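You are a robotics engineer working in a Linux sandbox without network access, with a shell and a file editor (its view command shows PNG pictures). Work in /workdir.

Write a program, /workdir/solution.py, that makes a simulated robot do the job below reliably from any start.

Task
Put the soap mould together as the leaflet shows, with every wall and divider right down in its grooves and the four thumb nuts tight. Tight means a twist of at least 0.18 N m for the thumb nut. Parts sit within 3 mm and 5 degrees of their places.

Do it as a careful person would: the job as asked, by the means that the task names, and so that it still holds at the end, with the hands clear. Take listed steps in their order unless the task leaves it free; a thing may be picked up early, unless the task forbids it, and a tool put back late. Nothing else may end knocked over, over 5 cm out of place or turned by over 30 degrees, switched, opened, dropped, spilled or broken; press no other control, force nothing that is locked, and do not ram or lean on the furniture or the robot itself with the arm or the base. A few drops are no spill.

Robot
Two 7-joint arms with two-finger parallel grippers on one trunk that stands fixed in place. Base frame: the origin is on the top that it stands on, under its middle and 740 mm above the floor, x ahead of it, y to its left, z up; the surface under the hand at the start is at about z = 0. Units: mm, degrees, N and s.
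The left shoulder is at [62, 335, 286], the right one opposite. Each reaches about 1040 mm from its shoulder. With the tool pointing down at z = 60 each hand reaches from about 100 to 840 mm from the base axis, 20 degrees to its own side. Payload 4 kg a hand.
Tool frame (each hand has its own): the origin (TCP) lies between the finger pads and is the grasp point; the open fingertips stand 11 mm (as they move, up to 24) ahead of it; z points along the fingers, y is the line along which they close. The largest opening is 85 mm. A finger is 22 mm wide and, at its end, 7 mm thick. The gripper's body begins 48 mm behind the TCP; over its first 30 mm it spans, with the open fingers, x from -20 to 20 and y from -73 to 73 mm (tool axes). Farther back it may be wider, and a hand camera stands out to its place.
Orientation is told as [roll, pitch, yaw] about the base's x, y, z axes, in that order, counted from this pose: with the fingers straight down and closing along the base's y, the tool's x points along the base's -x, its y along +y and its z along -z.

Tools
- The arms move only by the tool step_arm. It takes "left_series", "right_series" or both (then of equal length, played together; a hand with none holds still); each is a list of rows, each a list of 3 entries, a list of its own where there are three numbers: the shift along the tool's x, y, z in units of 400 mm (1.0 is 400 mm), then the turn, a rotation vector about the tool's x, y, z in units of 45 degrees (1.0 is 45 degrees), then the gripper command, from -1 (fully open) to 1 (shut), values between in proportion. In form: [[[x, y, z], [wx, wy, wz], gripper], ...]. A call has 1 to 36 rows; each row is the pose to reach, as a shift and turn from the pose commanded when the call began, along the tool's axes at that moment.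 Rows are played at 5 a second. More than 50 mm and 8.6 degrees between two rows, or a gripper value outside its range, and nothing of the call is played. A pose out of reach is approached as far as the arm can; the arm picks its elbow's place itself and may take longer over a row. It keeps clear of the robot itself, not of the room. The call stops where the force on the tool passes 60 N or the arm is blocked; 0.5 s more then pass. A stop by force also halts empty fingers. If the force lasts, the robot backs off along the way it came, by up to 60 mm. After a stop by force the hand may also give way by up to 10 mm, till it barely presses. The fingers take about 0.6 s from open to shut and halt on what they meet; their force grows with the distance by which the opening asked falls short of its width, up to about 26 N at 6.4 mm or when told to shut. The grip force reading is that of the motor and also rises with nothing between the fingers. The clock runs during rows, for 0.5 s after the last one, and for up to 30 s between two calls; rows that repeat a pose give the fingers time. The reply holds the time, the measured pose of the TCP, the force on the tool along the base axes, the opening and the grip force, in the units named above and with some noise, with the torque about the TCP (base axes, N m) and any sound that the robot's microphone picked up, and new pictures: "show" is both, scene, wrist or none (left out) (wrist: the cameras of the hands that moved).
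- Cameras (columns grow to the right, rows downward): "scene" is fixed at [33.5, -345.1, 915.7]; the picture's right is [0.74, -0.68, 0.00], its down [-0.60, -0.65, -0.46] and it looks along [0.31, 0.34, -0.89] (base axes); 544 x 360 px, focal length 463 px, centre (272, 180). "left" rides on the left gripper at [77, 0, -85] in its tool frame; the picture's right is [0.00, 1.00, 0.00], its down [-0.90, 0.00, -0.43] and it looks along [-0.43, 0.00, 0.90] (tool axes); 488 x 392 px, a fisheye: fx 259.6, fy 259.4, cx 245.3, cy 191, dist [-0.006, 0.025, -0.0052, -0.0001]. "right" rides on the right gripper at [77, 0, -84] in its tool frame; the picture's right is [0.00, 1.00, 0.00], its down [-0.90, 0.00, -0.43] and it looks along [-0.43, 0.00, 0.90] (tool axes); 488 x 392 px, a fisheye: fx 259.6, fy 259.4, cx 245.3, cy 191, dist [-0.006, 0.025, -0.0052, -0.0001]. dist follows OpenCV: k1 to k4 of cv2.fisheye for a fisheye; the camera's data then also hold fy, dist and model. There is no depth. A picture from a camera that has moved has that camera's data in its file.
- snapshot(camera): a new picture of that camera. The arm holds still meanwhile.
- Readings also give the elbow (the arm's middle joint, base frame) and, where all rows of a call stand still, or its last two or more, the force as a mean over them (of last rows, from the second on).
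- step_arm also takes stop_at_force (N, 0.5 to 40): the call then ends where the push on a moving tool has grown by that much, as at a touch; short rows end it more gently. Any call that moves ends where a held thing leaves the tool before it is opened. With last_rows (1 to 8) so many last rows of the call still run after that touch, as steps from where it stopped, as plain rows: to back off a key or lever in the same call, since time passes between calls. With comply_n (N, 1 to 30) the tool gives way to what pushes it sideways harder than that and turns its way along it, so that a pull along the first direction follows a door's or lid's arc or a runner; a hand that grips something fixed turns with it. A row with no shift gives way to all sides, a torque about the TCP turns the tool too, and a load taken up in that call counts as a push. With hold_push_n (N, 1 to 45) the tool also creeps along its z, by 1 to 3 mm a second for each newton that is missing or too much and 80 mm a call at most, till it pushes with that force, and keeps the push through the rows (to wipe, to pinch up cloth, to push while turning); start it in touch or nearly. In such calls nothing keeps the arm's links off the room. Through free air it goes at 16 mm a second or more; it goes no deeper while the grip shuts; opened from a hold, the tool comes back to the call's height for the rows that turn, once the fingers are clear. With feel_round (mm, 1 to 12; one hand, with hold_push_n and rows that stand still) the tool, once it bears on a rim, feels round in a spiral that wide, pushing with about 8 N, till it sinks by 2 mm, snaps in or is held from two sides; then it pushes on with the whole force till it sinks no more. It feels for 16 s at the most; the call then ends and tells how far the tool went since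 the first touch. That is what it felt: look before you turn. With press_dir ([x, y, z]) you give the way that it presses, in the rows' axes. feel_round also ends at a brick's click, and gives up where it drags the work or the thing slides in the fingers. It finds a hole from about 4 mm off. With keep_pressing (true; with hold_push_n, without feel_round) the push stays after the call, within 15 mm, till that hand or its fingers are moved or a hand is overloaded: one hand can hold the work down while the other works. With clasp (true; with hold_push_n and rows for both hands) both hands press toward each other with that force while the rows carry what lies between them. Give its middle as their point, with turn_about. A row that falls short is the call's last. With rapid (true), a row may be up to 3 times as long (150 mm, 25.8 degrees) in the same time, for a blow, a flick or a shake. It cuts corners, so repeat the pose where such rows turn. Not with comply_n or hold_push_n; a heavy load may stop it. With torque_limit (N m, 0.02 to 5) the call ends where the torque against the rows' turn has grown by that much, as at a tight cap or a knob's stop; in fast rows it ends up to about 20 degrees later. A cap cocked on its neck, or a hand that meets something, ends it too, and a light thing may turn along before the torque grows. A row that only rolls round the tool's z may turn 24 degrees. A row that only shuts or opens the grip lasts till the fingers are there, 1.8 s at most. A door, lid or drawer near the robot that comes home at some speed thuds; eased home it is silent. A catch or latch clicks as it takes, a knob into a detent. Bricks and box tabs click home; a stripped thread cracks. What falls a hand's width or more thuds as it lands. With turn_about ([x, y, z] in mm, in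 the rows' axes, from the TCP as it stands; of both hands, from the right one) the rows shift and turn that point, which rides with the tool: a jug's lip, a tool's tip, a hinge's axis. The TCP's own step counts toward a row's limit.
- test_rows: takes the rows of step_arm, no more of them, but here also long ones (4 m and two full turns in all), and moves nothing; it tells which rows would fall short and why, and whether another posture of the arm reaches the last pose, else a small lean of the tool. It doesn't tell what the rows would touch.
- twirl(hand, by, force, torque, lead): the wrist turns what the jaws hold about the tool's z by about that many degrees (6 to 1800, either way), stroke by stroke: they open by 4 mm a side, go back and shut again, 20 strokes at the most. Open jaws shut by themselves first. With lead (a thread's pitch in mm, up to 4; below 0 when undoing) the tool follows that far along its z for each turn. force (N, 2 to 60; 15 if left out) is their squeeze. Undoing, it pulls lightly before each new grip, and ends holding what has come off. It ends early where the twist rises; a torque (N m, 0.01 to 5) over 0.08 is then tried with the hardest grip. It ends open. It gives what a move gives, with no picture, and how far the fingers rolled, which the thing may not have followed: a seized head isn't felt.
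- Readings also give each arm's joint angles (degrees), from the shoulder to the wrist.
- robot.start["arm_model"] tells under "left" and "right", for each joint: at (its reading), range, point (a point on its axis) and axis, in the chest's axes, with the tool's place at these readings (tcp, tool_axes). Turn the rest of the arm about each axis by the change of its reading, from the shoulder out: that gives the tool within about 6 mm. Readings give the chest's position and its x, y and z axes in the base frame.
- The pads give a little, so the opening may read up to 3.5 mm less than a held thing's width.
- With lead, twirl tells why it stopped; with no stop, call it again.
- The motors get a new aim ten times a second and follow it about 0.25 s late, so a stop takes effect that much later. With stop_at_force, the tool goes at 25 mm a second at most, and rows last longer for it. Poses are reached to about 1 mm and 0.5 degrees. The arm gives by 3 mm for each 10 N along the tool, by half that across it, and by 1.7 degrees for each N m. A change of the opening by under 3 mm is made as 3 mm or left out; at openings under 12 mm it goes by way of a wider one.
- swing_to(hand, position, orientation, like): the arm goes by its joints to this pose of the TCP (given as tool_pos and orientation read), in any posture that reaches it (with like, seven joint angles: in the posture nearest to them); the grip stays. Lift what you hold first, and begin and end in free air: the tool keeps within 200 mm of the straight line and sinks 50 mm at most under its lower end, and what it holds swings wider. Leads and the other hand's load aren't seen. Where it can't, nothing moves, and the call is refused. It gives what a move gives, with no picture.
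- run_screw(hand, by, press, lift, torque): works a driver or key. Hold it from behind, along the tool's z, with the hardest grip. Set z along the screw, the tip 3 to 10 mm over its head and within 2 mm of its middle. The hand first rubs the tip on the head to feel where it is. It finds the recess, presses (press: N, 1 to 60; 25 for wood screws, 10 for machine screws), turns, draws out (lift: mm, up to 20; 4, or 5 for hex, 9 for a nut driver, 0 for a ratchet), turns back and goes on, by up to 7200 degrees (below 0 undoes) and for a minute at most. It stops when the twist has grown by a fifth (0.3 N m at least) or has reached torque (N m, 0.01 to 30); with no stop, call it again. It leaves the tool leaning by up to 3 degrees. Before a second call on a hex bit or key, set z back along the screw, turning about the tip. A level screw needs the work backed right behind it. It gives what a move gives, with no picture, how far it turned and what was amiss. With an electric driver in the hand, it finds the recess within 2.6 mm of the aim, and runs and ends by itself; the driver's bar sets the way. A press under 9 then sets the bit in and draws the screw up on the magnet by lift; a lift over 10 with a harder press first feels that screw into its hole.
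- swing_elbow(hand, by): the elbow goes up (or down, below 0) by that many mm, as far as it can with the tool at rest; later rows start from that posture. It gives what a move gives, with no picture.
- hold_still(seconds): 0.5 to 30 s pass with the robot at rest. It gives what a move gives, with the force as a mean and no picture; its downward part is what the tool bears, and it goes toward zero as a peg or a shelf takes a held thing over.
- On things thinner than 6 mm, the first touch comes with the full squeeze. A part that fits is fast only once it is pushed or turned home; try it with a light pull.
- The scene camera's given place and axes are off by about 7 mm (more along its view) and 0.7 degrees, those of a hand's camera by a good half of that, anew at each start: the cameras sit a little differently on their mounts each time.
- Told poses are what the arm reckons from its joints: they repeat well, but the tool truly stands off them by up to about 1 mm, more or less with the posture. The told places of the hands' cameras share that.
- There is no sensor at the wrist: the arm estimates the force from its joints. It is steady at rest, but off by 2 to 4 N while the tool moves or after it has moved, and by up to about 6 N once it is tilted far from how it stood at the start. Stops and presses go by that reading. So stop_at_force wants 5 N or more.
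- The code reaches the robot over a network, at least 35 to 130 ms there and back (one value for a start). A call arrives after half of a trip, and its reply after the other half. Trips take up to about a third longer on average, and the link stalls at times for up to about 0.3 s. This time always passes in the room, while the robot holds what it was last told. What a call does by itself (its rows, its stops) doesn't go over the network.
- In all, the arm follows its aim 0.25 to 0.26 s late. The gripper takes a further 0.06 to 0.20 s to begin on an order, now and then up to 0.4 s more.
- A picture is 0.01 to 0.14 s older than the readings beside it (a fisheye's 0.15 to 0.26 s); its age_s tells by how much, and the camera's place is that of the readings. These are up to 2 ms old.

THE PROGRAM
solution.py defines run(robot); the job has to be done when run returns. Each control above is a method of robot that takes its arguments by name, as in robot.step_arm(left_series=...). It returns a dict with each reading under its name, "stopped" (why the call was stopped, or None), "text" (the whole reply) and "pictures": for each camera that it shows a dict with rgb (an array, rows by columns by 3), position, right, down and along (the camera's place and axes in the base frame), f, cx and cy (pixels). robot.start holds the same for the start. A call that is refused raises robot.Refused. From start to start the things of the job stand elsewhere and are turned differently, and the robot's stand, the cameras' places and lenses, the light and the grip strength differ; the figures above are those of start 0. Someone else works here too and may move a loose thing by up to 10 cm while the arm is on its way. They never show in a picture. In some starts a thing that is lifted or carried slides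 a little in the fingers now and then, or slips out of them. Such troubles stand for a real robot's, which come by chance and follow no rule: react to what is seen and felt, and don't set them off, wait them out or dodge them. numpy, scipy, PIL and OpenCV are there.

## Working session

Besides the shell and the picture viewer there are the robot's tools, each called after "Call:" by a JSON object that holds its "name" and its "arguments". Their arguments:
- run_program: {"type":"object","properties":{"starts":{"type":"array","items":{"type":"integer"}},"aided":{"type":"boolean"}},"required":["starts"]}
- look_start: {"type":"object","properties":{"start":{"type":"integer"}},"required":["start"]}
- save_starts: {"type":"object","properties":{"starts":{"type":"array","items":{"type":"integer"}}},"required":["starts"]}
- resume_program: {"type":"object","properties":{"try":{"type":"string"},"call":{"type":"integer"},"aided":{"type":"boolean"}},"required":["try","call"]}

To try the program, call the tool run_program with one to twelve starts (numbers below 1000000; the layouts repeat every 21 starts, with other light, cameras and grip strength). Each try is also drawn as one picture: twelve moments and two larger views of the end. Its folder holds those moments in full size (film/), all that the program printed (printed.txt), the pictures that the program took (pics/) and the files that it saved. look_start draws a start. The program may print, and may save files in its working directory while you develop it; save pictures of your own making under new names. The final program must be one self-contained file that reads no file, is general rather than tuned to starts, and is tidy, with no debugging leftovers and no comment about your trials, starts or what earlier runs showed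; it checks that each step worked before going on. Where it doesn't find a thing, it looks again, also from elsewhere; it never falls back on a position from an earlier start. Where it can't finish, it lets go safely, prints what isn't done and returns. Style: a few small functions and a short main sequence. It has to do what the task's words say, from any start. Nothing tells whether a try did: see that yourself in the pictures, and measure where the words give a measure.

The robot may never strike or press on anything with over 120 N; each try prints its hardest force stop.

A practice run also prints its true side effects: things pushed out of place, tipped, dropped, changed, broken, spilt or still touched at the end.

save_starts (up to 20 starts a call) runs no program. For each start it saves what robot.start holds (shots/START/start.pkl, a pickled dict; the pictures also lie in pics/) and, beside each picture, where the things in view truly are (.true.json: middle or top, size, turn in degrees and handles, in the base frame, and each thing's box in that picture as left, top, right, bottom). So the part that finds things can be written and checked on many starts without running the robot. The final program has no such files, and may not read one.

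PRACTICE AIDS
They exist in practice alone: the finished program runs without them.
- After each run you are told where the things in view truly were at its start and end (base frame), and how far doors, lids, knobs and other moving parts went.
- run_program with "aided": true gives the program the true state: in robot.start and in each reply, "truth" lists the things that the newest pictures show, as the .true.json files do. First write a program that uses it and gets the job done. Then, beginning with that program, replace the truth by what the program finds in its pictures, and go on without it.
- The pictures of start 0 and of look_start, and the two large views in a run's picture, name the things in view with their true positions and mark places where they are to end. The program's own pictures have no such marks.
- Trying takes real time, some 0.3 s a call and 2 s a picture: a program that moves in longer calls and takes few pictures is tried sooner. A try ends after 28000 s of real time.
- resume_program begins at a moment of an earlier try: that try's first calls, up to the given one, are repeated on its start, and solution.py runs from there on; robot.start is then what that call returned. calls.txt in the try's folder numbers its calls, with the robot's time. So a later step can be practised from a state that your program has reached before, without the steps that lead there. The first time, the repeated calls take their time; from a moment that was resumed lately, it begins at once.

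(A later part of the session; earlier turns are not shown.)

```bash
cd /workdir && wc -l src/*.py && cat src/a_geometry.py src/b_shapes.py
```

```text
   77 src/a_geometry.py
  190 src/b_shapes.py
  312 src/c_vision.py
  139 src/d_hand.py
  185 src/e_bench.py
  139 src/f_plan.py
  325 src/g_steps.py
 1367 total
"""Assembles the soap mould: walls, dividers, clamp bars and thumb nuts, in the leaflet's order.

Lengths are in mm and angles in degrees. A pose is a 4 x 4 matrix in the robot's base frame.
"""
from contextlib import suppress
from functools import cached_property
from itertools import product

import cv2
import numpy as np
from numpy.linalg import inv, norm
from scipy.spatial.transform import Rotation

BOARD_Z, RIM_Z, ROD_Z = 9.0, 27.0, 97.0
CARRY_Z, HOVER, WRIST, ROOM = 175.0, 60.0, 309.5, 12.0
DOWN = np.diag([-1.0, 1.0, -1.0, 1.0])
EASY_POSTURE = [0, 10, 0, 105, 0, 70, 20]
RANDOM = np.random.default_rng(0)


# ---------------------------------------------------------------- poses

def twist(d):
    """The pose (or poses) given by a shift and a rotation vector."""
    d = np.asarray(d, float)
    T = np.tile(np.eye(4), d.shape[:-1] + (1, 1))
    T[..., :3, :3] = Rotation.from_rotvec(d[..., 3:].reshape(-1, 3), degrees=True).as_matrix().reshape(T[..., :3, :3].shape)
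    T[..., :3, 3] = d[..., :3]
    return T


def untwist(T):
    return np.r_[T[:3, 3], Rotation.from_matrix(T[:3, :3]).as_rotvec(degrees=True)]


def at(x=0.0, y=0.0, z=0.0, yaw=0.0):
    return twist([x, y, z, 0, 0, yaw])


def turned(x=0.0, y=0.0, z=0.0):
    return twist([0, 0, 0, x, y, z])


def apply(T, points):
    return np.asarray(points) @ T[..., :3, :3].swapaxes(-1, -2) + (T[:3, 3] if T.ndim == 2 else T[:, None, :3, 3])


def heading(T):
    """The turn about the vertical that is left once the tilt is taken out."""
    return np.degrees(np.arctan2(T[..., 1, 0] - T[..., 0, 1], T[..., 0, 0] + T[..., 1, 1]))


def tilt(T):
    return np.degrees(np.arccos(np.clip(T[..., 2, 2], -1, 1)))


def distance(A, B):
    return norm(A[..., :3, 3] - B[..., :3, 3], axis=-1)


def lean(T):
    """The rotation vector that tilts a tool from straight down to its pose."""
    axis = np.cross([0, 0, -1], T[:3, 2])
    return axis / (norm(axis) + 1e-12) * tilt(T @ DOWN)


def raised(T, height):
    T = T.copy()
    T[..., 2, 3] = np.maximum(T[..., 2, 3], height)
    return T


def combined(first, second):
    """Every pose of the first kind followed by every pose of the second, as a table."""
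    return np.asarray(first)[:, None] @ np.asarray(second)


# ---------------------------------------------------------------- what the parts look like

# Lowest and highest log(red / green), log(green / blue) and log(green), taken relative to the board.
COLOURS = np.array([
    [(0.05, -0.02, 0.3), (0.26, 0.19, 1.6)],     # white liner
    [(0.22, 0.26, -1.0), (0.42, 0.58, 1.1)],     # pale wood
    [(0.42, 0.40, -1.2), (0.68, 0.78, 0.4)],     # orange wood
    [(0.20, 0.08, -2.0), (0.60, 0.45, -0.05)],   # dark wood
    [(-0.50, 0.00, -1.6), (-0.12, 0.22, 0.8)],   # green
    [(0.28, -0.12, -1.3), (0.70, 0.08, 0.8)],    # pink
    [(0.10, 0.75, -1.2), (0.65, 1.80, 1.0)],     # brass
    [(-0.08, -0.08, -1.0), (0.06, 0.08, 0.7)],   # blue board
    [(0.00, -0.08, 0.5), (0.35, 0.80, 2.0)],     # brass that mirrors the light
])
WHITE, PALE, ORANGE, DARK, GREEN, PINK, BRASS, BLUE, SHINE = range(len(COLOURS))


class Shape:
    """Solid boxes, and points along the edges, each with the step to the next and its two faces (normal times width)."""

    def __init__(self, name, size=(0, 0, 0), colour=WHITE, boxes=()):
        self.name, self.size, self.colour = name, np.array(size, float), colour
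        self.boxes = np.array(boxes, float).reshape(-1, 2, 3)
        self.edges, self.colours = np.zeros((0, 4, 3)), np.zeros(0, int)
        self.twins = np.array([at(yaw=0), at(yaw=180)])  # turns that leave it the same
        self.members = [(self, np.eye(4))]

    def add_edge(self, a, b, face, other, colour=None):
        a, b = np.array(a, float), np.array(b, float)
        length = norm(b - a)
        n = max(1, round(length / (5.0 if length > 30 else 1.5)))
        edges = [(a + (b - a) * (i + 1) / (n + 1), (b - a) / n, face, other) for i in range(n)]
        self.edges = np.r_[self.edges, edges]
        self.colours = np.r_[self.colours, [self.colour if colour is None else colour] * n]

    def add_prism(self, corners, heights, width, colour=None, upright=True):
        """The edges round corners that run anticlockwise (clockwise for a hole), at the top and the bottom."""
        corners = np.array(corners, float)
        sides = np.roll(corners, -1, 0) - corners
        faces = np.c_[sides[:, 1], -sides[:, 0], np.zeros(len(sides))]
        for i, (a, side, face) in enumerate(zip(corners, sides, faces)):
            for z, up in zip(heights, (1, -1)):
                self.add_edge([*a, z], [*(a + side), z], [0, 0, up * width], face / norm(face) * max(1.0, np.ptp(heights)), colour)
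            if upright and np.cross(faces[i - 1], face)[2] > 0:
                self.add_edge([*a, heights[0]], [*a, heights[1]], face, faces[i - 1], colour)

    def lowest(self, poses):
        """The height of the lowest point at each pose."""
        up = poses[..., 2, :3]
        return poses[..., 2, 3] + (up @ self.boxes.mean(1).T - abs(up) @ np.ptp(self.boxes, axis=1).T / 2).min(-1)

    def placed(self, T):
        """The boxes and edges in other axes, turned by right angles."""
        edges = self.edges @ T[:3, :3].T
        edges[:, 0] += T[:3, 3]
        return np.sort(apply(T, self.boxes), axis=1), edges

    def take_in(self, other, slot):
        boxes, edges = other.placed(slot)
        top = edges[:, 0, 2] > boxes[:, 1, 2].max() - 2
        self.boxes, self.edges = np.r_[self.boxes, boxes], np.r_[self.edges, edges[top]]
        self.colours = np.r_[self.colours, other.colours[top]]
        self.members.append((other, slot))


def rectangle(a, b):
    return [(-a, -b), (a, -b), (a, b), (-a, b)]


def circle(x, radius, n):
    return [(x + radius * np.cos(a), radius * np.sin(a)) for a in np.arange(n) / abs(n) * 2 * np.pi]


def plate(name, size, colour, notches, depth, facing=0):
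    """A plate with notches (place, width) in its +y face or, facing 90 or -90, in its top or bottom."""
    a, b, c = np.abs(apply(turned(x=facing), size)) / 2
    cuts = [-a, *[x + side * width / 2 for x, width in notches for side in (-1, 1)], a]
    teeth = list(zip(cuts[::2], cuts[1::2]))
    shape = Shape(name, size, colour, [((-a, -b, -c), (a, b - depth, c))] + [((x0, b - depth - 1, -c), (x1, b, c)) for x0, x1 in teeth])
    outline = [p for x0, x1 in teeth[::-1] for p in ((x1, b - depth), (x1, b), (x0, b), (x0, b - depth))]
    shape.add_prism([(-a, -b), (a, -b)] + outline[1:-1], (c, -c), 2 * b)
    shape.boxes, shape.edges = shape.placed(turned(x=facing))
    shape.twins = shape.twins[:2 if facing else 1]
    point, along = shape.edges[:, 0], shape.edges[:, 1]
    point[(point[:, 2] > size[2] / 2 - 0.1) & (abs(along[:, 1]) > 0.1) & (abs(point[:, 0]) < a - 1), 2] -= 1.5  # chamfers
    return shape


def clamp_bar():
    shape = Shape("clamp bar", (216, 24, 12), DARK, [((-108, -12, -6), (108, 12, 6))])
    shape.add_prism(rectangle(108, 12), (6, -6), 24)
    for x in (-94, 94):
        shape.add_prism(circle(x, 4.0, 16)[::-1], (6, -6), 8, upright=False)
    return shape


def thumb_nut():
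    head = [((-x, -y, -3), (x, y, 8)) for x, y in ((9.6, 9.6), (12.6, 5.2), (5.2, 12.6))]
    shape = Shape("thumb nut", (28, 28, 16), BRASS, head + [((-5.3, -5.3, -8), (5.3, 5.3, -2))])
    shape.add_prism(circle(0, 7.5, 16), (-8,), -15, upright=False)
    shape.edges[:, 3] = 4 * shape.edges[:, 3] - (0, 0, 5)  # from above, the head hides the collar
    shape.add_prism(circle(0, 13.8, 32), (8, -3), 28, upright=False)
    shape.add_prism(circle(0, 2.8, 10)[::-1], (8,), 10, upright=False)
    shape.edges[-10:, 3] = shape.edges[-10:, 2]
    shape.twins = np.array([at(yaw=yaw) for yaw in range(0, 360, 15)])
    return shape


RODS = [(94, 104), (94, -104), (-94, 104), (-94, -104)]


def mould_base():
    """The origin is the middle of the liner, level with the rim."""
    rods = [((x - 3, y - 3, 0), (x + 3, y + 3, ROD_Z - RIM_Z)) for x, y in RODS]
    rims = [np.sort(side * np.array(box), 0) for box in (((79, -135, -7), (110, 135, 0)), ((-63, 111, -7), (63, 135, 0))) for side in ([1, 1, 1], [-1, -1, 1])]
    shape = Shape("base", (220, 270, 0), WHITE, [((-110, -135, BOARD_Z - RIM_Z), (110, 135, -6)), ((-63, -97, -7), (63, 97, 0)), *rims, *rods])
    shape.add_prism(rectangle(63.4, 97.4), (0,), 100, upright=False)
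    shape.add_prism(rectangle(110, 135), (0,), 30, PALE, upright=False)
    return shape


def stand(shape):
    """What a divider or a bar rests in at first, in that part's axes."""
    x, z = shape.size[0] / 4 + 3, -shape.size[2] / 2
    return Shape("stand", boxes=[((-x, -27, z - 10), (x, 27, z - 1))] if shape is BAR else [((-x, y, z), (x, y + 8, z + 12)) for y in (-11, 3)])


def fingertips(opening):
    """How far the fingertips stand ahead of the tool's origin."""
    return 24 - 13 * (max(opening, 0) / 85) ** 2.4


def gripper(opening, room=0.0):
    """The hand in the tool's axes, with the room that its fingers need to open further."""
    tip, inner, y = fingertips(opening), max(opening, 0) / 2, (max(opening, 0) + room) / 2
    finger = np.array([((-11, inner, tip - 7), (11, y + 7, tip)), ((-11, inner, tip - 41), (11, y + 13, tip - 6)),
                       ((-14, inner, tip - 53), (14, y + 30, tip - 40)), ((-20, min(inner, 10 + inner / 3), -55), (20, min(73, y + 42), tip - 52))])
    body = [((-20, -73, -100), (20, 73, -50)), ((-40, -40, -160), (40, 40, -99)), ((-48, -48, -350), (48, 48, -159)), ((40, -15, -125), (100, 15, -78))]
    return Shape("hand", boxes=[*finger, *np.sort(finger * [1, -1, 1], axis=1), *body])


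def clearance(boxes, poses, solids):
    """For each pose of the boxes, a lower bound of their distance from the solids; below zero where they overlap."""
    gaps = np.full(len(poses), np.inf)
    middle, half = boxes.mean(1), np.ptp(boxes, axis=1) / 2
    for shape, T in solids if len(poses) else ():
        local = inv(T) @ poses
        own, other = local[:, :3, :3].swapaxes(1, 2), np.broadcast_to(np.eye(3), (len(poses), 3, 3))
        axes = np.concatenate([own, other, np.cross(own[:, :, None], other[:, None]).reshape(-1, 9, 3)], 1)
        length = norm(axes, axis=2, keepdims=True)
        axes = np.where(length > 0.05, axes / (length + 1e-9), [0, 0, 1]).swapaxes(1, 2)
        places, reaches = apply(local, middle) @ axes, half @ abs(own @ axes)
        for low, high in shape.boxes:
            apart = abs(places - ((low + high) / 2 @ axes)[:, None]) - reaches - ((high - low) / 2 @ abs(axes))[:, None]
            gaps = np.minimum(gaps, apart.max(2).min(1))
    return gaps


LONG_WALL = plate("long wall", (246, 14, 50), PALE, [(-104, 12.8), (-50, 4.8), (0, 4.8), (50, 4.8), (104, 12.8)], 4)
END_WALL = plate("end wall", (135, 12, 50), ORANGE, [(0, 4.8)], 4)
LONG_DIVIDER = plate("long divider", (203, 4, 42), GREEN, [(-50, 4.8), (0, 4.8), (50, 4.8)], 21, 90)
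SHORT_DIVIDER = plate("short divider", (135, 4, 42), PINK, [(0, 4.8)], 21, -90)
BAR, NUT = clamp_bar(), thumb_nut()
WALLS, DIVIDERS = (LONG_WALL, END_WALL), (LONG_DIVIDER, SHORT_DIVIDER)


class Thing:
    """A shape and where it is. A fallen thing may lie any way up. One that has been put in the mould has a seat."""

    def __init__(self, shape, pose, fallen=False):
        self.shape, self.pose, self.fallen, self.lost, self.seat = shape, pose, fallen, False, None

    def __iter__(self):
        return iter((self.shape, self.pose))


TABLE = Thing(Shape("table", boxes=[((-1000, -1500, -100), (1500, 1500, 0))]), np.eye(4))

# The leaflet's steps: which parts go where, in the base's axes.
STEPS = [
    (LONG_WALL, [at(71, 0, 19, 90), at(-71, 0, 19, -90)]),
    (END_WALL, [at(0, 104, 19, 180), at(0, -104, 19)]),
    (LONG_DIVIDER, [at(0, 0, 21, 90)]),
    (SHORT_DIVIDER, [at(0, y, 21) for y in (-50, 0, 50)]),
    (BAR, [at(0, y, 50) for y in (-104, 104)]),
    (NUT, [at(x, y, 70) for x, y in RODS]),
]
# How far above its slot a part begins to go in.
ENTRY = {LONG_WALL: 6, END_WALL: 50, LONG_DIVIDER: 44, SHORT_DIVIDER: 44, BAR: 26, NUT: 8}
THREAD, PITCH, TORQUE = 6.0, 1.0, 0.3
```

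```bash
cd /workdir && cat src/c_vision.py src/d_hand.py
```

```text
# ---------------------------------------------------------------- finding things in pictures

class View:
    """A picture from a hand's camera."""

    def __init__(self, picture, hand):
        self.data, self.hand, self.rgb = picture, hand, picture["rgb"]
        self.tool, self.opening = hand.pose, hand.opening

    @property
    def pose(self):
        return self.tool @ self.hand.camera @ self.hand.mount

    def spread(self, angle):
        return angle * np.polyval([*self.data["dist"][::-1], 1], angle ** 2).astype(angle.dtype)

    def pixels(self, points):
        """Where points that are given in the camera's axes fall in the picture."""
        r = np.hypot(points[..., 0], points[..., 1]) + 1e-6
        gain = self.spread(np.arctan2(r, points[..., 2])) / r
        d = self.data
        return np.stack([d["f"] * gain * points[..., 0] + d["cx"], d["fy"] * gain * points[..., 1] + d["cy"]], -1)

    def project(self, points):
        return self.pixels(apply(inv(self.pose), points))

    def rays(self, pixels):
        xy = (pixels - [self.data["cx"], self.data["cy"]]) / [self.data["f"], self.data["fy"]]
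        r, table = norm(xy, axis=-1, keepdims=True) + 1e-9, np.linspace(0, 1.5, 150)
        angle = np.interp(r, self.spread(table), table)
        return np.concatenate([xy / r * np.sin(angle), np.cos(angle)], -1) @ self.pose[:3, :3].T

    def inside(self, pixels):
        off = pixels - np.float32(self.rgb.shape[1::-1]) / 2
        return (abs(off[..., 0]) < self.rgb.shape[1] / 2 - 5) & (abs(off[..., 1]) < self.rgb.shape[0] / 2 - 5) & ((off ** 2).sum(-1) < 275 ** 2)

    def cast(self, rays, solids):
        """How many of its own lengths each ray goes before it meets a solid or the hand."""
        nearest = np.full(len(rays), np.inf)
        for shape, T in [*solids, (gripper(self.opening), self.tool)]:
            eye, local = apply(inv(T), self.pose[:3, 3]), (rays @ T[:3, :3] + 1e-9).T
            for low, high in shape.boxes:
                a, b = (low + 0.3 - eye)[:, None] / local, (high - 0.3 - eye)[:, None] / local
                near, far = np.minimum(a, b).max(0), np.maximum(a, b).min(0)
                nearest = np.where((0 < near) & (near < far), np.minimum(near, nearest), nearest)
        return nearest

    def depths(self, solids):
        """The distance to the solids, for each block of 4 x 4 pixels."""
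        grid = np.stack(np.meshgrid(np.arange(1.5, self.rgb.shape[1], 4), np.arange(1.5, self.rgb.shape[0], 4)), -1)
        return self.cast(self.rays(grid).reshape(-1, 3), solids).reshape(grid.shape[:2])

    def tints(self):
        r, g, b = np.log(cv2.GaussianBlur(self.rgb.astype(np.float32), (0, 0), 0.6) + 4).transpose(2, 0, 1)
        return np.stack([r - g, g - b, g], -1)

    @cached_property
    def colours(self):
        """For each colour, how well each pixel has it (0 to 255). In glare, pixels may be redder than they look."""
        tints = self.tints() - self.hand.board_tint
        glare = (self.rgb > 243) * np.float32([0.25, 0.3, 0.3])
        misses = [(np.maximum(low - tints - glare, tints - high) / [0.05, 0.06, 0.2]).max(-1) for low, high in COLOURS]
        misses[BRASS] = np.minimum(misses[BRASS], np.maximum(misses[SHINE], 0.25))
        return np.uint8(255 * np.clip(1 - np.array(misses[:SHINE]), 0, 1))

    @cached_property
    def outlines(self):
        """Which pixels lie on an edge, and which way the edge runs."""
        smooth = cv2.GaussianBlur(self.rgb.astype(np.float32), (0, 0), 0.8)
        dx, dy = (cv2.Sobel(smooth, cv2.CV_32F, i, 1 - i) for i in (1, 0))
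        channel = (dx ** 2 + dy ** 2).argmax(-1)[..., None]
        dx, dy = (np.take_along_axis(d, channel, -1)[..., 0] for d in (dx, dy))
        return cv2.Canny(np.int16(dx), np.int16(dy), 22, 40, L2gradient=True) > 0, np.float16(np.arctan2(dx, -dy) % np.pi)

    @cached_property
    def edge_gaps(self):
        """For eight directions, the distance (in eighths of a pixel) to the nearest edge that runs that way."""
        edge, angle = self.outlines
        others = [~edge | (abs((angle - k * np.pi / 8 + np.pi / 2) % np.pi - np.pi / 2) > 0.33) for k in range(8)]
        return np.uint8([np.minimum(8 * cv2.distanceTransform(np.uint8(o), cv2.DIST_L2, 3), 255) for o in others])

    def trace(self, points, directions, reach):
        """The edge nearest to each point, to a fraction of a pixel: its place, its normal and its strength."""
        start = self.project(points)
        along = self.project(points + directions) - start
        along /= norm(along, axis=1, keepdims=True) + 1e-9
        across = along[:, ::-1] * [-1, 1]
        steps = np.arange(-reach - 1, reach + 1.01, 0.25)
        lines = [np.float32(start[:, None] + across[:, None] * steps[:, None] + k * along[:, None]) for k in (-1.2, 0, 1.2)]
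        profile = sum(cv2.remap(np.float32(self.rgb), line, None, cv2.INTER_CUBIC) for line in lines) / 3
        slope, steps = norm(profile[:, 4:] - profile[:, :-4], axis=2), steps[3:-3]
        before, here, after = slope[:, :-2], slope[:, 1:-1], slope[:, 2:]
        peaks = here * (here >= before) * (here >= after)
        best = np.arange(len(points)), (peaks * np.exp(-0.5 * (steps / reach) ** 2)).argmax(1)
        offset = steps[best[1]] + np.clip(0.125 * (before - after)[best] / ((before - 2 * here + after)[best] - 1e-9), -0.25, 0.25)
        return start + across * offset[:, None], across, peaks[best]


def camera_pose(picture):
    T = at(*picture["position"])
    T[:3, :3] = Rotation.from_matrix(np.transpose([picture[axis] for axis in ("right", "down", "along")])).as_matrix()
    return T


def face_widths(edges, eyes):
    """How wide, in pixels, the two faces at each edge point look from each eye; below zero for a face turned away."""
    sight = eyes[..., None, :] - edges[:, 0]
    scale = 260 / (sight ** 2).sum(-1)
    return (sight * edges[:, 2]).sum(-1) * scale, (sight * edges[:, 3]).sum(-1) * scale


def match(shape, T, view, reach, solids):
    """The shape's edge points that are in sight, the edges found near them, and how far to trust each."""
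    points, eye = apply(T, shape.edges[:, 0]), view.pose[:3, 3]
    widths = np.array(face_widths(shape.edges, apply(inv(T), eye)))
    seen = (widths.max(0) > 0) & view.inside(view.project(points))
    seen[seen] = view.cast(points[seen] - eye, [(shape, T), *solids]) > 0.995
    if not seen.any():
        return np.zeros((0, 3)), np.zeros((0, 2)), np.zeros((0, 2)), np.zeros(0), np.zeros(0)
    found, across, strength = view.trace(points[seen], shape.edges[seen, 1] @ T[:3, :3].T / 4, reach)
    crowded = ((widths > 0.5) & (widths < 2.5)).any(0)[seen]
    return shape.edges[seen, 0], found, across, np.where(crowded, 0.2, 1.0), np.clip((strength - 3) / 12, 0, 1)


def robust_solve(residuals, weights, spread, scale):
    x = np.zeros(len(spread))
    start = residuals(x)
    slopes = np.stack([(residuals(0.01 * e) - start) / 0.01 for e in np.eye(len(x))], 1)
    prior = np.diag(np.maximum(spread, 1e-5) ** -2.0)
    for _ in range(8):
        w = weights / (1 + ((start + slopes @ x) / scale) ** 2)
        x = -np.linalg.solve(slopes.T @ (slopes * w[:, None]) + prior, slopes.T @ (w * start))
    return x, start + slopes @ x


def fit(shape, T, views, spread, solids=(), reaches=(3, 2, 1.5), calibrate=False):
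    """Fits the pose, and if asked the camera's mount too, to the edges. Also tells what share of them was found."""
    hand, quality = views[0].hand, 0.0
    for reach in reaches:
        found = [match(shape, T, view, reach, solids) for view in views]
        trust, strength = (np.concatenate([m[i] for m in found]) for i in (3, 4))
        if len(trust) < 8:
            return T, 0.0

        def residuals(x):
            moved = [inv(view.pose @ twist(x[6:])) @ T @ twist(x[:6]) for view in views]
            return np.concatenate([((view.pixels(apply(M, m[0])) - m[1]) * m[2]).sum(1) for view, M, m in zip(views, moved, found)])

        x, left = robust_solve(residuals, trust * strength, np.r_[spread, np.repeat([5.0, 1.0], 3) * calibrate], reach / 4)
        T, quality = T @ twist(x[:6]), np.average(strength * (abs(left) < 0.8), weights=trust)
        if calibrate:
            hand.mount = hand.mount @ twist(x[6:])
    return T, quality


def likeness(shape, poses, views, depths, blur, count=100):
    """How well the shape's edges and colours show at each pose: up to 1, and below 0 for poses that are belied."""
    if len(poses) > 1000:
        return np.concatenate([likeness(shape, some, views, depths, blur, count) for some in np.array_split(poses, 2)])
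    length = np.cumsum(norm(shape.edges[:, 1], axis=1) ** 0.7)
    chosen = np.unique(np.searchsorted(length, np.linspace(0, length[-1], count)))
    edges, colours = np.float32(shape.edges[chosen]), shape.colours[chosen]
    widths = norm(edges[:, 2:], axis=2, keepdims=True)
    inset = (edges[:, 2:] / widths * np.minimum(3, widths[:, ::-1] / 2)).sum(1)
    points = np.concatenate([edges[:, 0], edges[:, 0] + edges[:, 1], edges[:, 0] - inset])
    total, seen = np.zeros((2, len(poses)))
    for view, depth in zip(views, depths):
        away = distance(view.pose, poses)
        i = np.flatnonzero(away < 600)
        local = np.float32(inv(view.pose) @ poses[i])
        turn, shift = local[:, :3, :3], local[:, None, :3, 3]
        spots = points @ turn.swapaxes(1, 2) + shift
        pixel, ahead, inner = np.split(view.pixels(spots), 3, axis=1)
        outer = pixel + (pixel - inner) * 3 / (norm(pixel - inner, axis=2, keepdims=True) + 1e-6)
        faces = np.array(face_widths(edges, -(shift @ turn)[:, 0]))
        visible, border = (faces.max(0) > 0) & view.inside(pixel) & view.inside(inner), faces.min(0) < 0
        (u, v), (iu, iv), (ou, ov) = (np.moveaxis((p * visible[..., None] + 0.5).astype(int), -1, 0) for p in (pixel, inner, outer))
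        visible &= norm(spots[:, :len(edges)], axis=2) < depth[v // 4, u // 4] - 2
        way = np.rint(np.arctan2(ahead[..., 1] - pixel[..., 1], ahead[..., 0] - pixel[..., 0]) * 8 / np.pi).astype(int) % 8
        edge = 1 / (1 + (view.edge_gaps[way, v, u] / (8 * blur)) ** 2)
        colour, beyond = view.colours[colours, iv, iu] / 255, (view.colours[colours, ov, ou] > 200) & border
        weight = visible * np.where(border, 1.0, 0.4) * (350 / np.maximum(away[i, None], 250)) ** 3
        total[i] += (weight * (0.5 * colour + edge * (0.3 + 0.9 * colour) - 0.3 * beyond - 0.7)).sum(1)
        seen[i] += weight.sum(1)
    return total / (seen + 0.1 * len(edges))


def best_of(shape, options, views, depths, blur):
    """The likeliest pose in each row of a table, and its score."""
    scores = likeness(shape, options.reshape(-1, 4, 4), views, depths, blur).reshape(options.shape[:2])
    return options[np.arange(len(options)), scores.argmax(1)], scores.max(1)


def climb(shape, poses, views, depths, spread, rounds=12, tries=40):
    """Improves each pose by random steps that get smaller."""
    for blur, scale in zip(np.geomspace(4, 1.2, rounds), np.geomspace(1, 0.15, rounds)):
        size = (len(poses), tries, 6)
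        steps = RANDOM.normal(size=size) * RANDOM.choice([0, 0.25, 1], size) * spread * scale
        steps[:, 0] = 0
        poses, scores = best_of(shape, poses[:, None] @ twist(steps), views, depths, blur)
    return poses, scores


def refine(shape, T, views, solids, spread):
    """The pose near T (or near one of several) that fits the pictures best, and the share of its edges that were found."""
    poses, scores = climb(shape, np.tile(T, (4, 1, 1)), views, [view.depths(solids) for view in views], np.array(spread))
    return fit(shape, poses[scores.argmax()], views, spread, solids)


def guesses(shape, view, depth, stances):
    """Turns and shifts each stance so that one of its edges lies along an edge in the picture next to its colour."""
    edge, angle = view.outlines
    v, u = np.nonzero(edge & (cv2.dilate(view.colours[shape.colour], np.ones((5, 5))) > 200))
    pixels = np.c_[u, v]
    rays = view.rays(pixels)
    floor = view.pose[:3, 3] + rays * (view.pose[2, 3] / np.maximum(-rays[:, 2:], 0.01))
    usable = np.flatnonzero(view.inside(pixels) & (depth[v // 4, u // 4] > 100) & (norm(floor - view.pose[:3, 3], axis=1) < 1.5 * view.pose[2, 3]))
    if not len(usable):
        return stances[:0]
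    i = RANDOM.choice(usable, len(stances))
    edges = RANDOM.choice(shape.edges[shape.colours == shape.colour], len(stances)) @ stances[:, :3, :3].swapaxes(1, 2)
    point, way = edges[:, 0] + stances[:, :3, 3], np.float32(angle[v[i], u[i]])
    here, ahead = (view.pose[:3, 3] + r * (point[:, 2:] - view.pose[2, 3]) / r[:, 2:] for r in (rays[i], view.rays(pixels[i] + np.c_[np.cos(way), np.sin(way)])))
    yaw = np.degrees(np.arctan2(*(ahead - here).T[1::-1]) - np.arctan2(*edges[:, 1].T[1::-1])) + RANDOM.choice([0, 180], len(i))
    return twist(np.c_[here, np.zeros((len(i), 2)), yaw]) @ twist(np.c_[-point, np.zeros((len(i), 3))]) @ stances


def standing(shape, count=4000):
    """Stances of a part as it is laid out, and how far a guess at its pose may be off."""
    height = 19 if shape is BAR else BOARD_Z
    return np.tile(at(z=height + shape.size[2] / 2), (count, 1, 1)), np.array([shape.size[0] / 12 + 2, 3, 0, 0, 0, 400 / shape.size[0]])


def tumbled(shape, count=16000):
    """Stances of a part that has fallen: on any side, level or leaning, on the table, the board or the mould."""
    leaning, reach = RANDOM.random(count) < 0.5, 400 / shape.size[0]
    roll = RANDOM.choice([0, 90, -90, 180], count) + leaning * RANDOM.uniform(-45, 45, count)
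    pitch = leaning * (RANDOM.random(count) < 0.6) * RANDOM.normal(0, 5 * reach if shape is not NUT else 0, count)
    stances = twist(np.outer(pitch, np.eye(6)[4])) @ twist(np.outer(roll, np.eye(6)[3]))
    floors = [0, BOARD_Z, BOARD_Z, BOARD_Z, 20, RIM_Z, 50, 71]
    stances[:, 2, 3] = RANDOM.choice(floors, count) - shape.lowest(stances)
    return stances, np.array([shape.size[0] / 12 + 2, 4, 4, 12, reach, reach])


def distinct(shape, poses, count):
    """The first poses that differ clearly from one another."""
    marks, chosen = apply(poses, np.diag([0, 0, 20]) if shape is NUT else np.diag(shape.size / 2)), []
    free = np.ones(len(poses), bool)
    while free.any() and len(chosen) < count:
        chosen.append(free.argmax())
        free &= norm(marks - marks[chosen[-1]], axis=2).max(1) > 15
    return poses[chosen]


def search(shape, views, solids, stances, spread, near, count=1, seeds=()):
    """Up to count poses of the shape among the known solids, with their scores. Near tells which poses may be."""
    def possible(poses, depth):
        """Which poses go no deeper than this into anything, and are not a second sight of a part that is known."""
        new = [(shape, T) for T, _ in found]
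        return near(poses) & (clearance(shape.boxes[:1], poses, solids + new) > -depth) & (clearance(np.zeros((1, 2, 3)), poses, alike + new) > 4)

    def without(parts):
        """The depths, with nothing left to see where these parts account for the picture."""
        return [np.where(cv2.erode(view.depths(parts), None) > 1e6, depth, 0) for view, depth in zip(views, depths)]

    alike = [(shape, T @ slot) for solid, T in solids for member, slot in solid.members if member is shape]
    found, depths = [], [view.depths(solids) for view in views]
    depths = without(alike)
    slides = [at(x=share * shape.size[0]) for share in np.linspace(-0.5, 0.5, 81)]
    poses = np.concatenate([guesses(shape, view, depth, part) for view, depth, part in zip(views, depths, np.array_split(stances, len(views)))])
    poses = np.array([*seeds, *poses[near(poses)]]).reshape(-1, 4, 4)
    poses = poses[np.argsort(-likeness(shape, poses, views, depths, 4, 40))[:800 * count]]
    while len(found) < count and len(poses := poses[possible(poses, 6)]):
        best, _ = climb(shape, np.array([*seeds, *distinct(shape, poses, 12)]), views, depths, spread, 6)
        best, _ = best_of(shape, combined(best, slides), views, depths, 2.5)
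        best, scores = climb(shape, best, views, depths, np.r_[4, spread[1:]], 10)
        scores -= ~possible(best, 3)
        found.append((best[scores.argmax()], scores.max()))
        depths = without([(shape, found[-1][0])])
    return found


def find_board(views):
    """The board is the rectangle round the blue that shows at its height."""
    grid = np.stack(np.meshgrid(np.arange(0, 800, 4.0), np.arange(-600, 700, 4.0), [BOARD_Z]), -1)[:, :, 0]
    blue, seen = np.zeros((2, *grid.shape[:2]))
    for view in views:
        pixel, sight = view.project(grid), view.pose[:3, 3] - grid
        visible = view.inside(pixel) & (sight[..., 2] > 0.6 * norm(sight, axis=2))
        u, v = np.moveaxis((pixel * visible[..., None] + 0.5).astype(int), -1, 0)
        visible &= np.isinf(view.depths([])[v // 4, u // 4])
        blue, seen = blue + visible * view.colours[BLUE, v, u] / 255, seen + visible
    mask = cv2.morphologyEx(np.uint8(blue > 0.4 * seen), cv2.MORPH_OPEN, np.ones((3, 3)))
    _, labels, stats, _ = cv2.connectedComponentsWithStats(cv2.morphologyEx(mask, cv2.MORPH_CLOSE, np.ones((13, 13))))
    middle, size, yaw = cv2.minAreaRect(np.float32(grid[labels == 1 + stats[1:, 4].argmax()][:, :2]))
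    half = np.r_[size, 0] / 2 + [2, 2, BOARD_Z / 2]
    return Thing(Shape("board", 2 * half, BLUE, [(-half, half)]), at(*middle, BOARD_Z / 2, yaw))


def board_tint(views):
    tints = np.concatenate([view.tints()[:200:4, ::4].reshape(-1, 3) for view in views])
    return np.median(tints[(tints[:, 0] < -0.04) & (tints[:, 2] > 3.7)], 0)


def notches_seen(shape, T, views, solids):
    """How many more of a plate's notch edges show where this pose has them than do not."""
    votes = 0.0
    for view in views:
        points, found, across, _, strength = match(shape, T, view, 2, solids)
        near = abs(((view.project(apply(T, points)) - found) * across).sum(1)) < 1.2
        votes += (2 * strength * near - 1)[(abs(points) > shape.size / 2 - 0.1).sum(1) < 2].sum()
    return votes
# ---------------------------------------------------------------- moving a hand

class Mishap(Exception):
    """A step did not work, and is to be tried again."""


class Hand:
    """An arm with its gripper and camera. While it holds a part, grip is the tool's pose in that part's axes."""

    def __init__(self, robot, side):
        self.robot, self.side, self.sense = robot, side, 1 if side == "left" else -1
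        self.shoulder = np.add(robot.start["chest position"], robot.start["arm_model"][side]["point"][1])
        self.rest = at(380, 460 * self.sense, 280, 180) @ DOWN
        self.width, self.part, self.grip, self.misses = 85.0, None, None, 0
        self.mount, self.board_tint, self.bound = np.eye(4), None, np.inf
        self.read(robot.start)
        self.camera = inv(self.pose) @ camera_pose(robot.start["pictures"][side])

    def read(self, reply):
        """Takes in a reply, and tells why the call was stopped, if it was."""
        self.pose = at(*reply[self.side + "_tool_pos"])
        self.pose[:3, :3] = Rotation.from_euler("xyz", reply[self.side + "_orientation"], degrees=True).as_matrix() @ DOWN[:3, :3]
        self.opening, self.joints = reply[self.side + "_width"], np.array(reply[self.side + "_joint angles"])
        self.aim, self.reply = self.pose, reply
        if part := self.part:
            part.pose = self.pose @ inv(self.grip)
            if self.opening < 1.5:
                self.part, part.lost = None, True
                raise Mishap(f"the {part.shape.name} slipped out of the fingers")
        return reply["stopped"]

    def rows(self, poses):
        rows, last = [], np.zeros(3)
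        for T in poses:
            shift, turn = np.split(untwist(inv(self.aim) @ T), 2)
            last = min(turn, turn - 360 * turn / (norm(turn) + 1e-9), key=lambda t: norm(t - last))
            rows.append([(shift / 400).tolist(), (last / 45).tolist(), 1 - 2 * self.width / 85])
        return {self.side + "_series": rows}

    def play(self, poses, **options):
        """Runs through the poses, and tells whether it got to the last one."""
        for i in range(0, len(poses), 36):
            stopped = self.read(self.robot.step_arm(**self.rows(poses[i:i + 36]), **options))
            lag = untwist(inv(self.pose) @ poses[i:i + 36][-1])
            if stopped or "out of reach" in self.reply["text"] or norm(lag) > 8:
                return False
            self.aim = self.pose @ twist(0.7 * lag)
        return True

    def wrist(self, T):
        return T[..., :3, 3] - WRIST * T[..., :3, 2] - self.shoulder

    def facing(self, T):
        """The tool's heading with the wrist in the middle of its range, where the camera faces outward."""
        return np.degrees(np.arctan2(self.wrist(T)[..., 1], self.wrist(T)[..., 0])) + 185 - 10 * self.sense

    def roll(self, T):
        return (self.facing(T) - heading(T @ DOWN) + 180) % 360 - 180

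    def strain(self, poses):
        """How awkward each pose is to come down to: 0 at ease, infinite out of reach."""
        stretch = abs(norm([self.wrist(poses), self.wrist(raised(poses, CARRY_Z))], axis=-1) - 483).max(0)
        roll, slant, wrist = abs(self.roll(poses)), tilt(poses @ DOWN), (self.wrist(poses) + self.shoulder)[..., :2]
        room = np.minimum(wrist[..., 0] - 20, norm(wrist - self.shoulder[:2] * [1, -1], axis=-1) - 110)  # from the trunk and the other shoulder
        room = np.where(wrist[..., 0] - HOVER * poses[..., 0, 2] < self.bound, room, 0)  # beyond the board there may be furniture
        cost = np.maximum(stretch - 195, 0) / 8 + np.maximum(roll - 110, 0) / 12 + slant / 15 + np.maximum(100 - room, 0) / 20
        return np.where((stretch < 227) & (roll < 155) & (slant < 75) & (room > 0), cost, np.inf)

    def path(self, goals, step=45.0):
        """Short steps from the present aim through the goals, which keep the wrist within its range."""
        courses = [np.r_[T[:3, 3], lean(T), self.facing(T) - self.roll(T)] for T in (self.aim, *goals)]
        poses = []
        for a, b in zip(courses, courses[1:]):
            count = int(np.ceil(max(norm((b - a)[:3]) / step, (norm((b - a)[3:6]) + abs(b - a)[6]) / 8.2) - 1e-6))
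            poses += [twist(c[:6]) @ turned(z=c[6]) @ DOWN for c in np.linspace(a, b, count + 1)[1:]]
        return poses or [goals[-1]]

    def route(self, goal):
        """The way to the goal: over the top of everything, unless the goal is close by."""
        if norm(untwist(inv(self.aim) @ goal)[[0, 1, 3, 4, 5]]) < 12:
            return [goal]
        return [raised(self.aim, CARRY_Z), raised(goal, CARRY_Z), goal]

    def can_reach(self, goal, *further):
        poses = self.path([*self.route(goal), *further])
        rows = self.rows(poses)[self.side + "_series"][::-(len(poses) // 36 + 1)][::-1]
        return "every row is in reach" in self.robot.test_rows(**{self.side + "_series": rows})["text"]

    def move(self, *goals):
        if not self.play([*self.path(goals), goals[-1]]):
            raise Mishap(f"the {self.side} hand did not get where it should")

    def travel(self, goal):
        self.move(*self.route(goal))

    def approach(self, goal):
        """Travels as near to the goal as the arm reaches."""
        if not self.play(self.path(self.route(goal))) and self.reply["stopped"]:
            raise Mishap(f"the {self.side} arm met something")

    def creep(self, *goals, step=2, force=7):
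        """Moves slowly until the last goal or a touch, and tells how far short of that goal it is."""
        self.play(self.path(goals, step), stop_at_force=force)
        return distance(self.pose, goals[-1])

    def unwind(self):
        """Turns the wrist to the middle of its range."""
        wound = self.sense * self.joints[6]
        self.play([self.aim @ turned(z=angle) for angle in np.linspace(0, -wound, int(abs(wound) / 8) + 2)])

    def open(self, width):
        self.width = min(width, 85.0)
        self.play([self.aim])

    def let_go(self):
        self.part = None
        self.open(self.opening + ROOM)

    def lift(self, height, step=45.0):
        self.play(self.path([at(z=height) @ self.aim], step))

    def rise(self, height=CARRY_Z):
        """Goes straight up or, where the robot itself is in the way, up and toward the middle of the bench."""
        if self.pose[2, 3] < height - 5 and not self.play(self.path([raised(self.aim, height)])):
            inward = [400, 0] - self.pose[:2, 3]
            self.move(raised(at(*60 * inward / norm(inward)) @ self.aim, height))

    def look(self):
        self.play([self.aim], show="wrist")
        self.aim = self.pose @ twist(untwist(inv(self.pose) @ self.aim).clip(-0.4, 0.4))
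        return View(self.reply["pictures"][self.side], self)

    def park(self):
        """Goes out of the other hand's way, and out of any twisted posture that the arm has drifted into."""
        if distance(self.pose, self.rest) > 10:
            self.rise()
            arrived = self.play(self.path(self.route(self.rest)))
            if not arrived or abs(self.joints - EASY_POSTURE).max() > 95:
                self.read(self.robot.swing_to(hand=self.side, position=self.rest[:3, 3].tolist(), orientation=[0, 0, 180], like=EASY_POSTURE))
```

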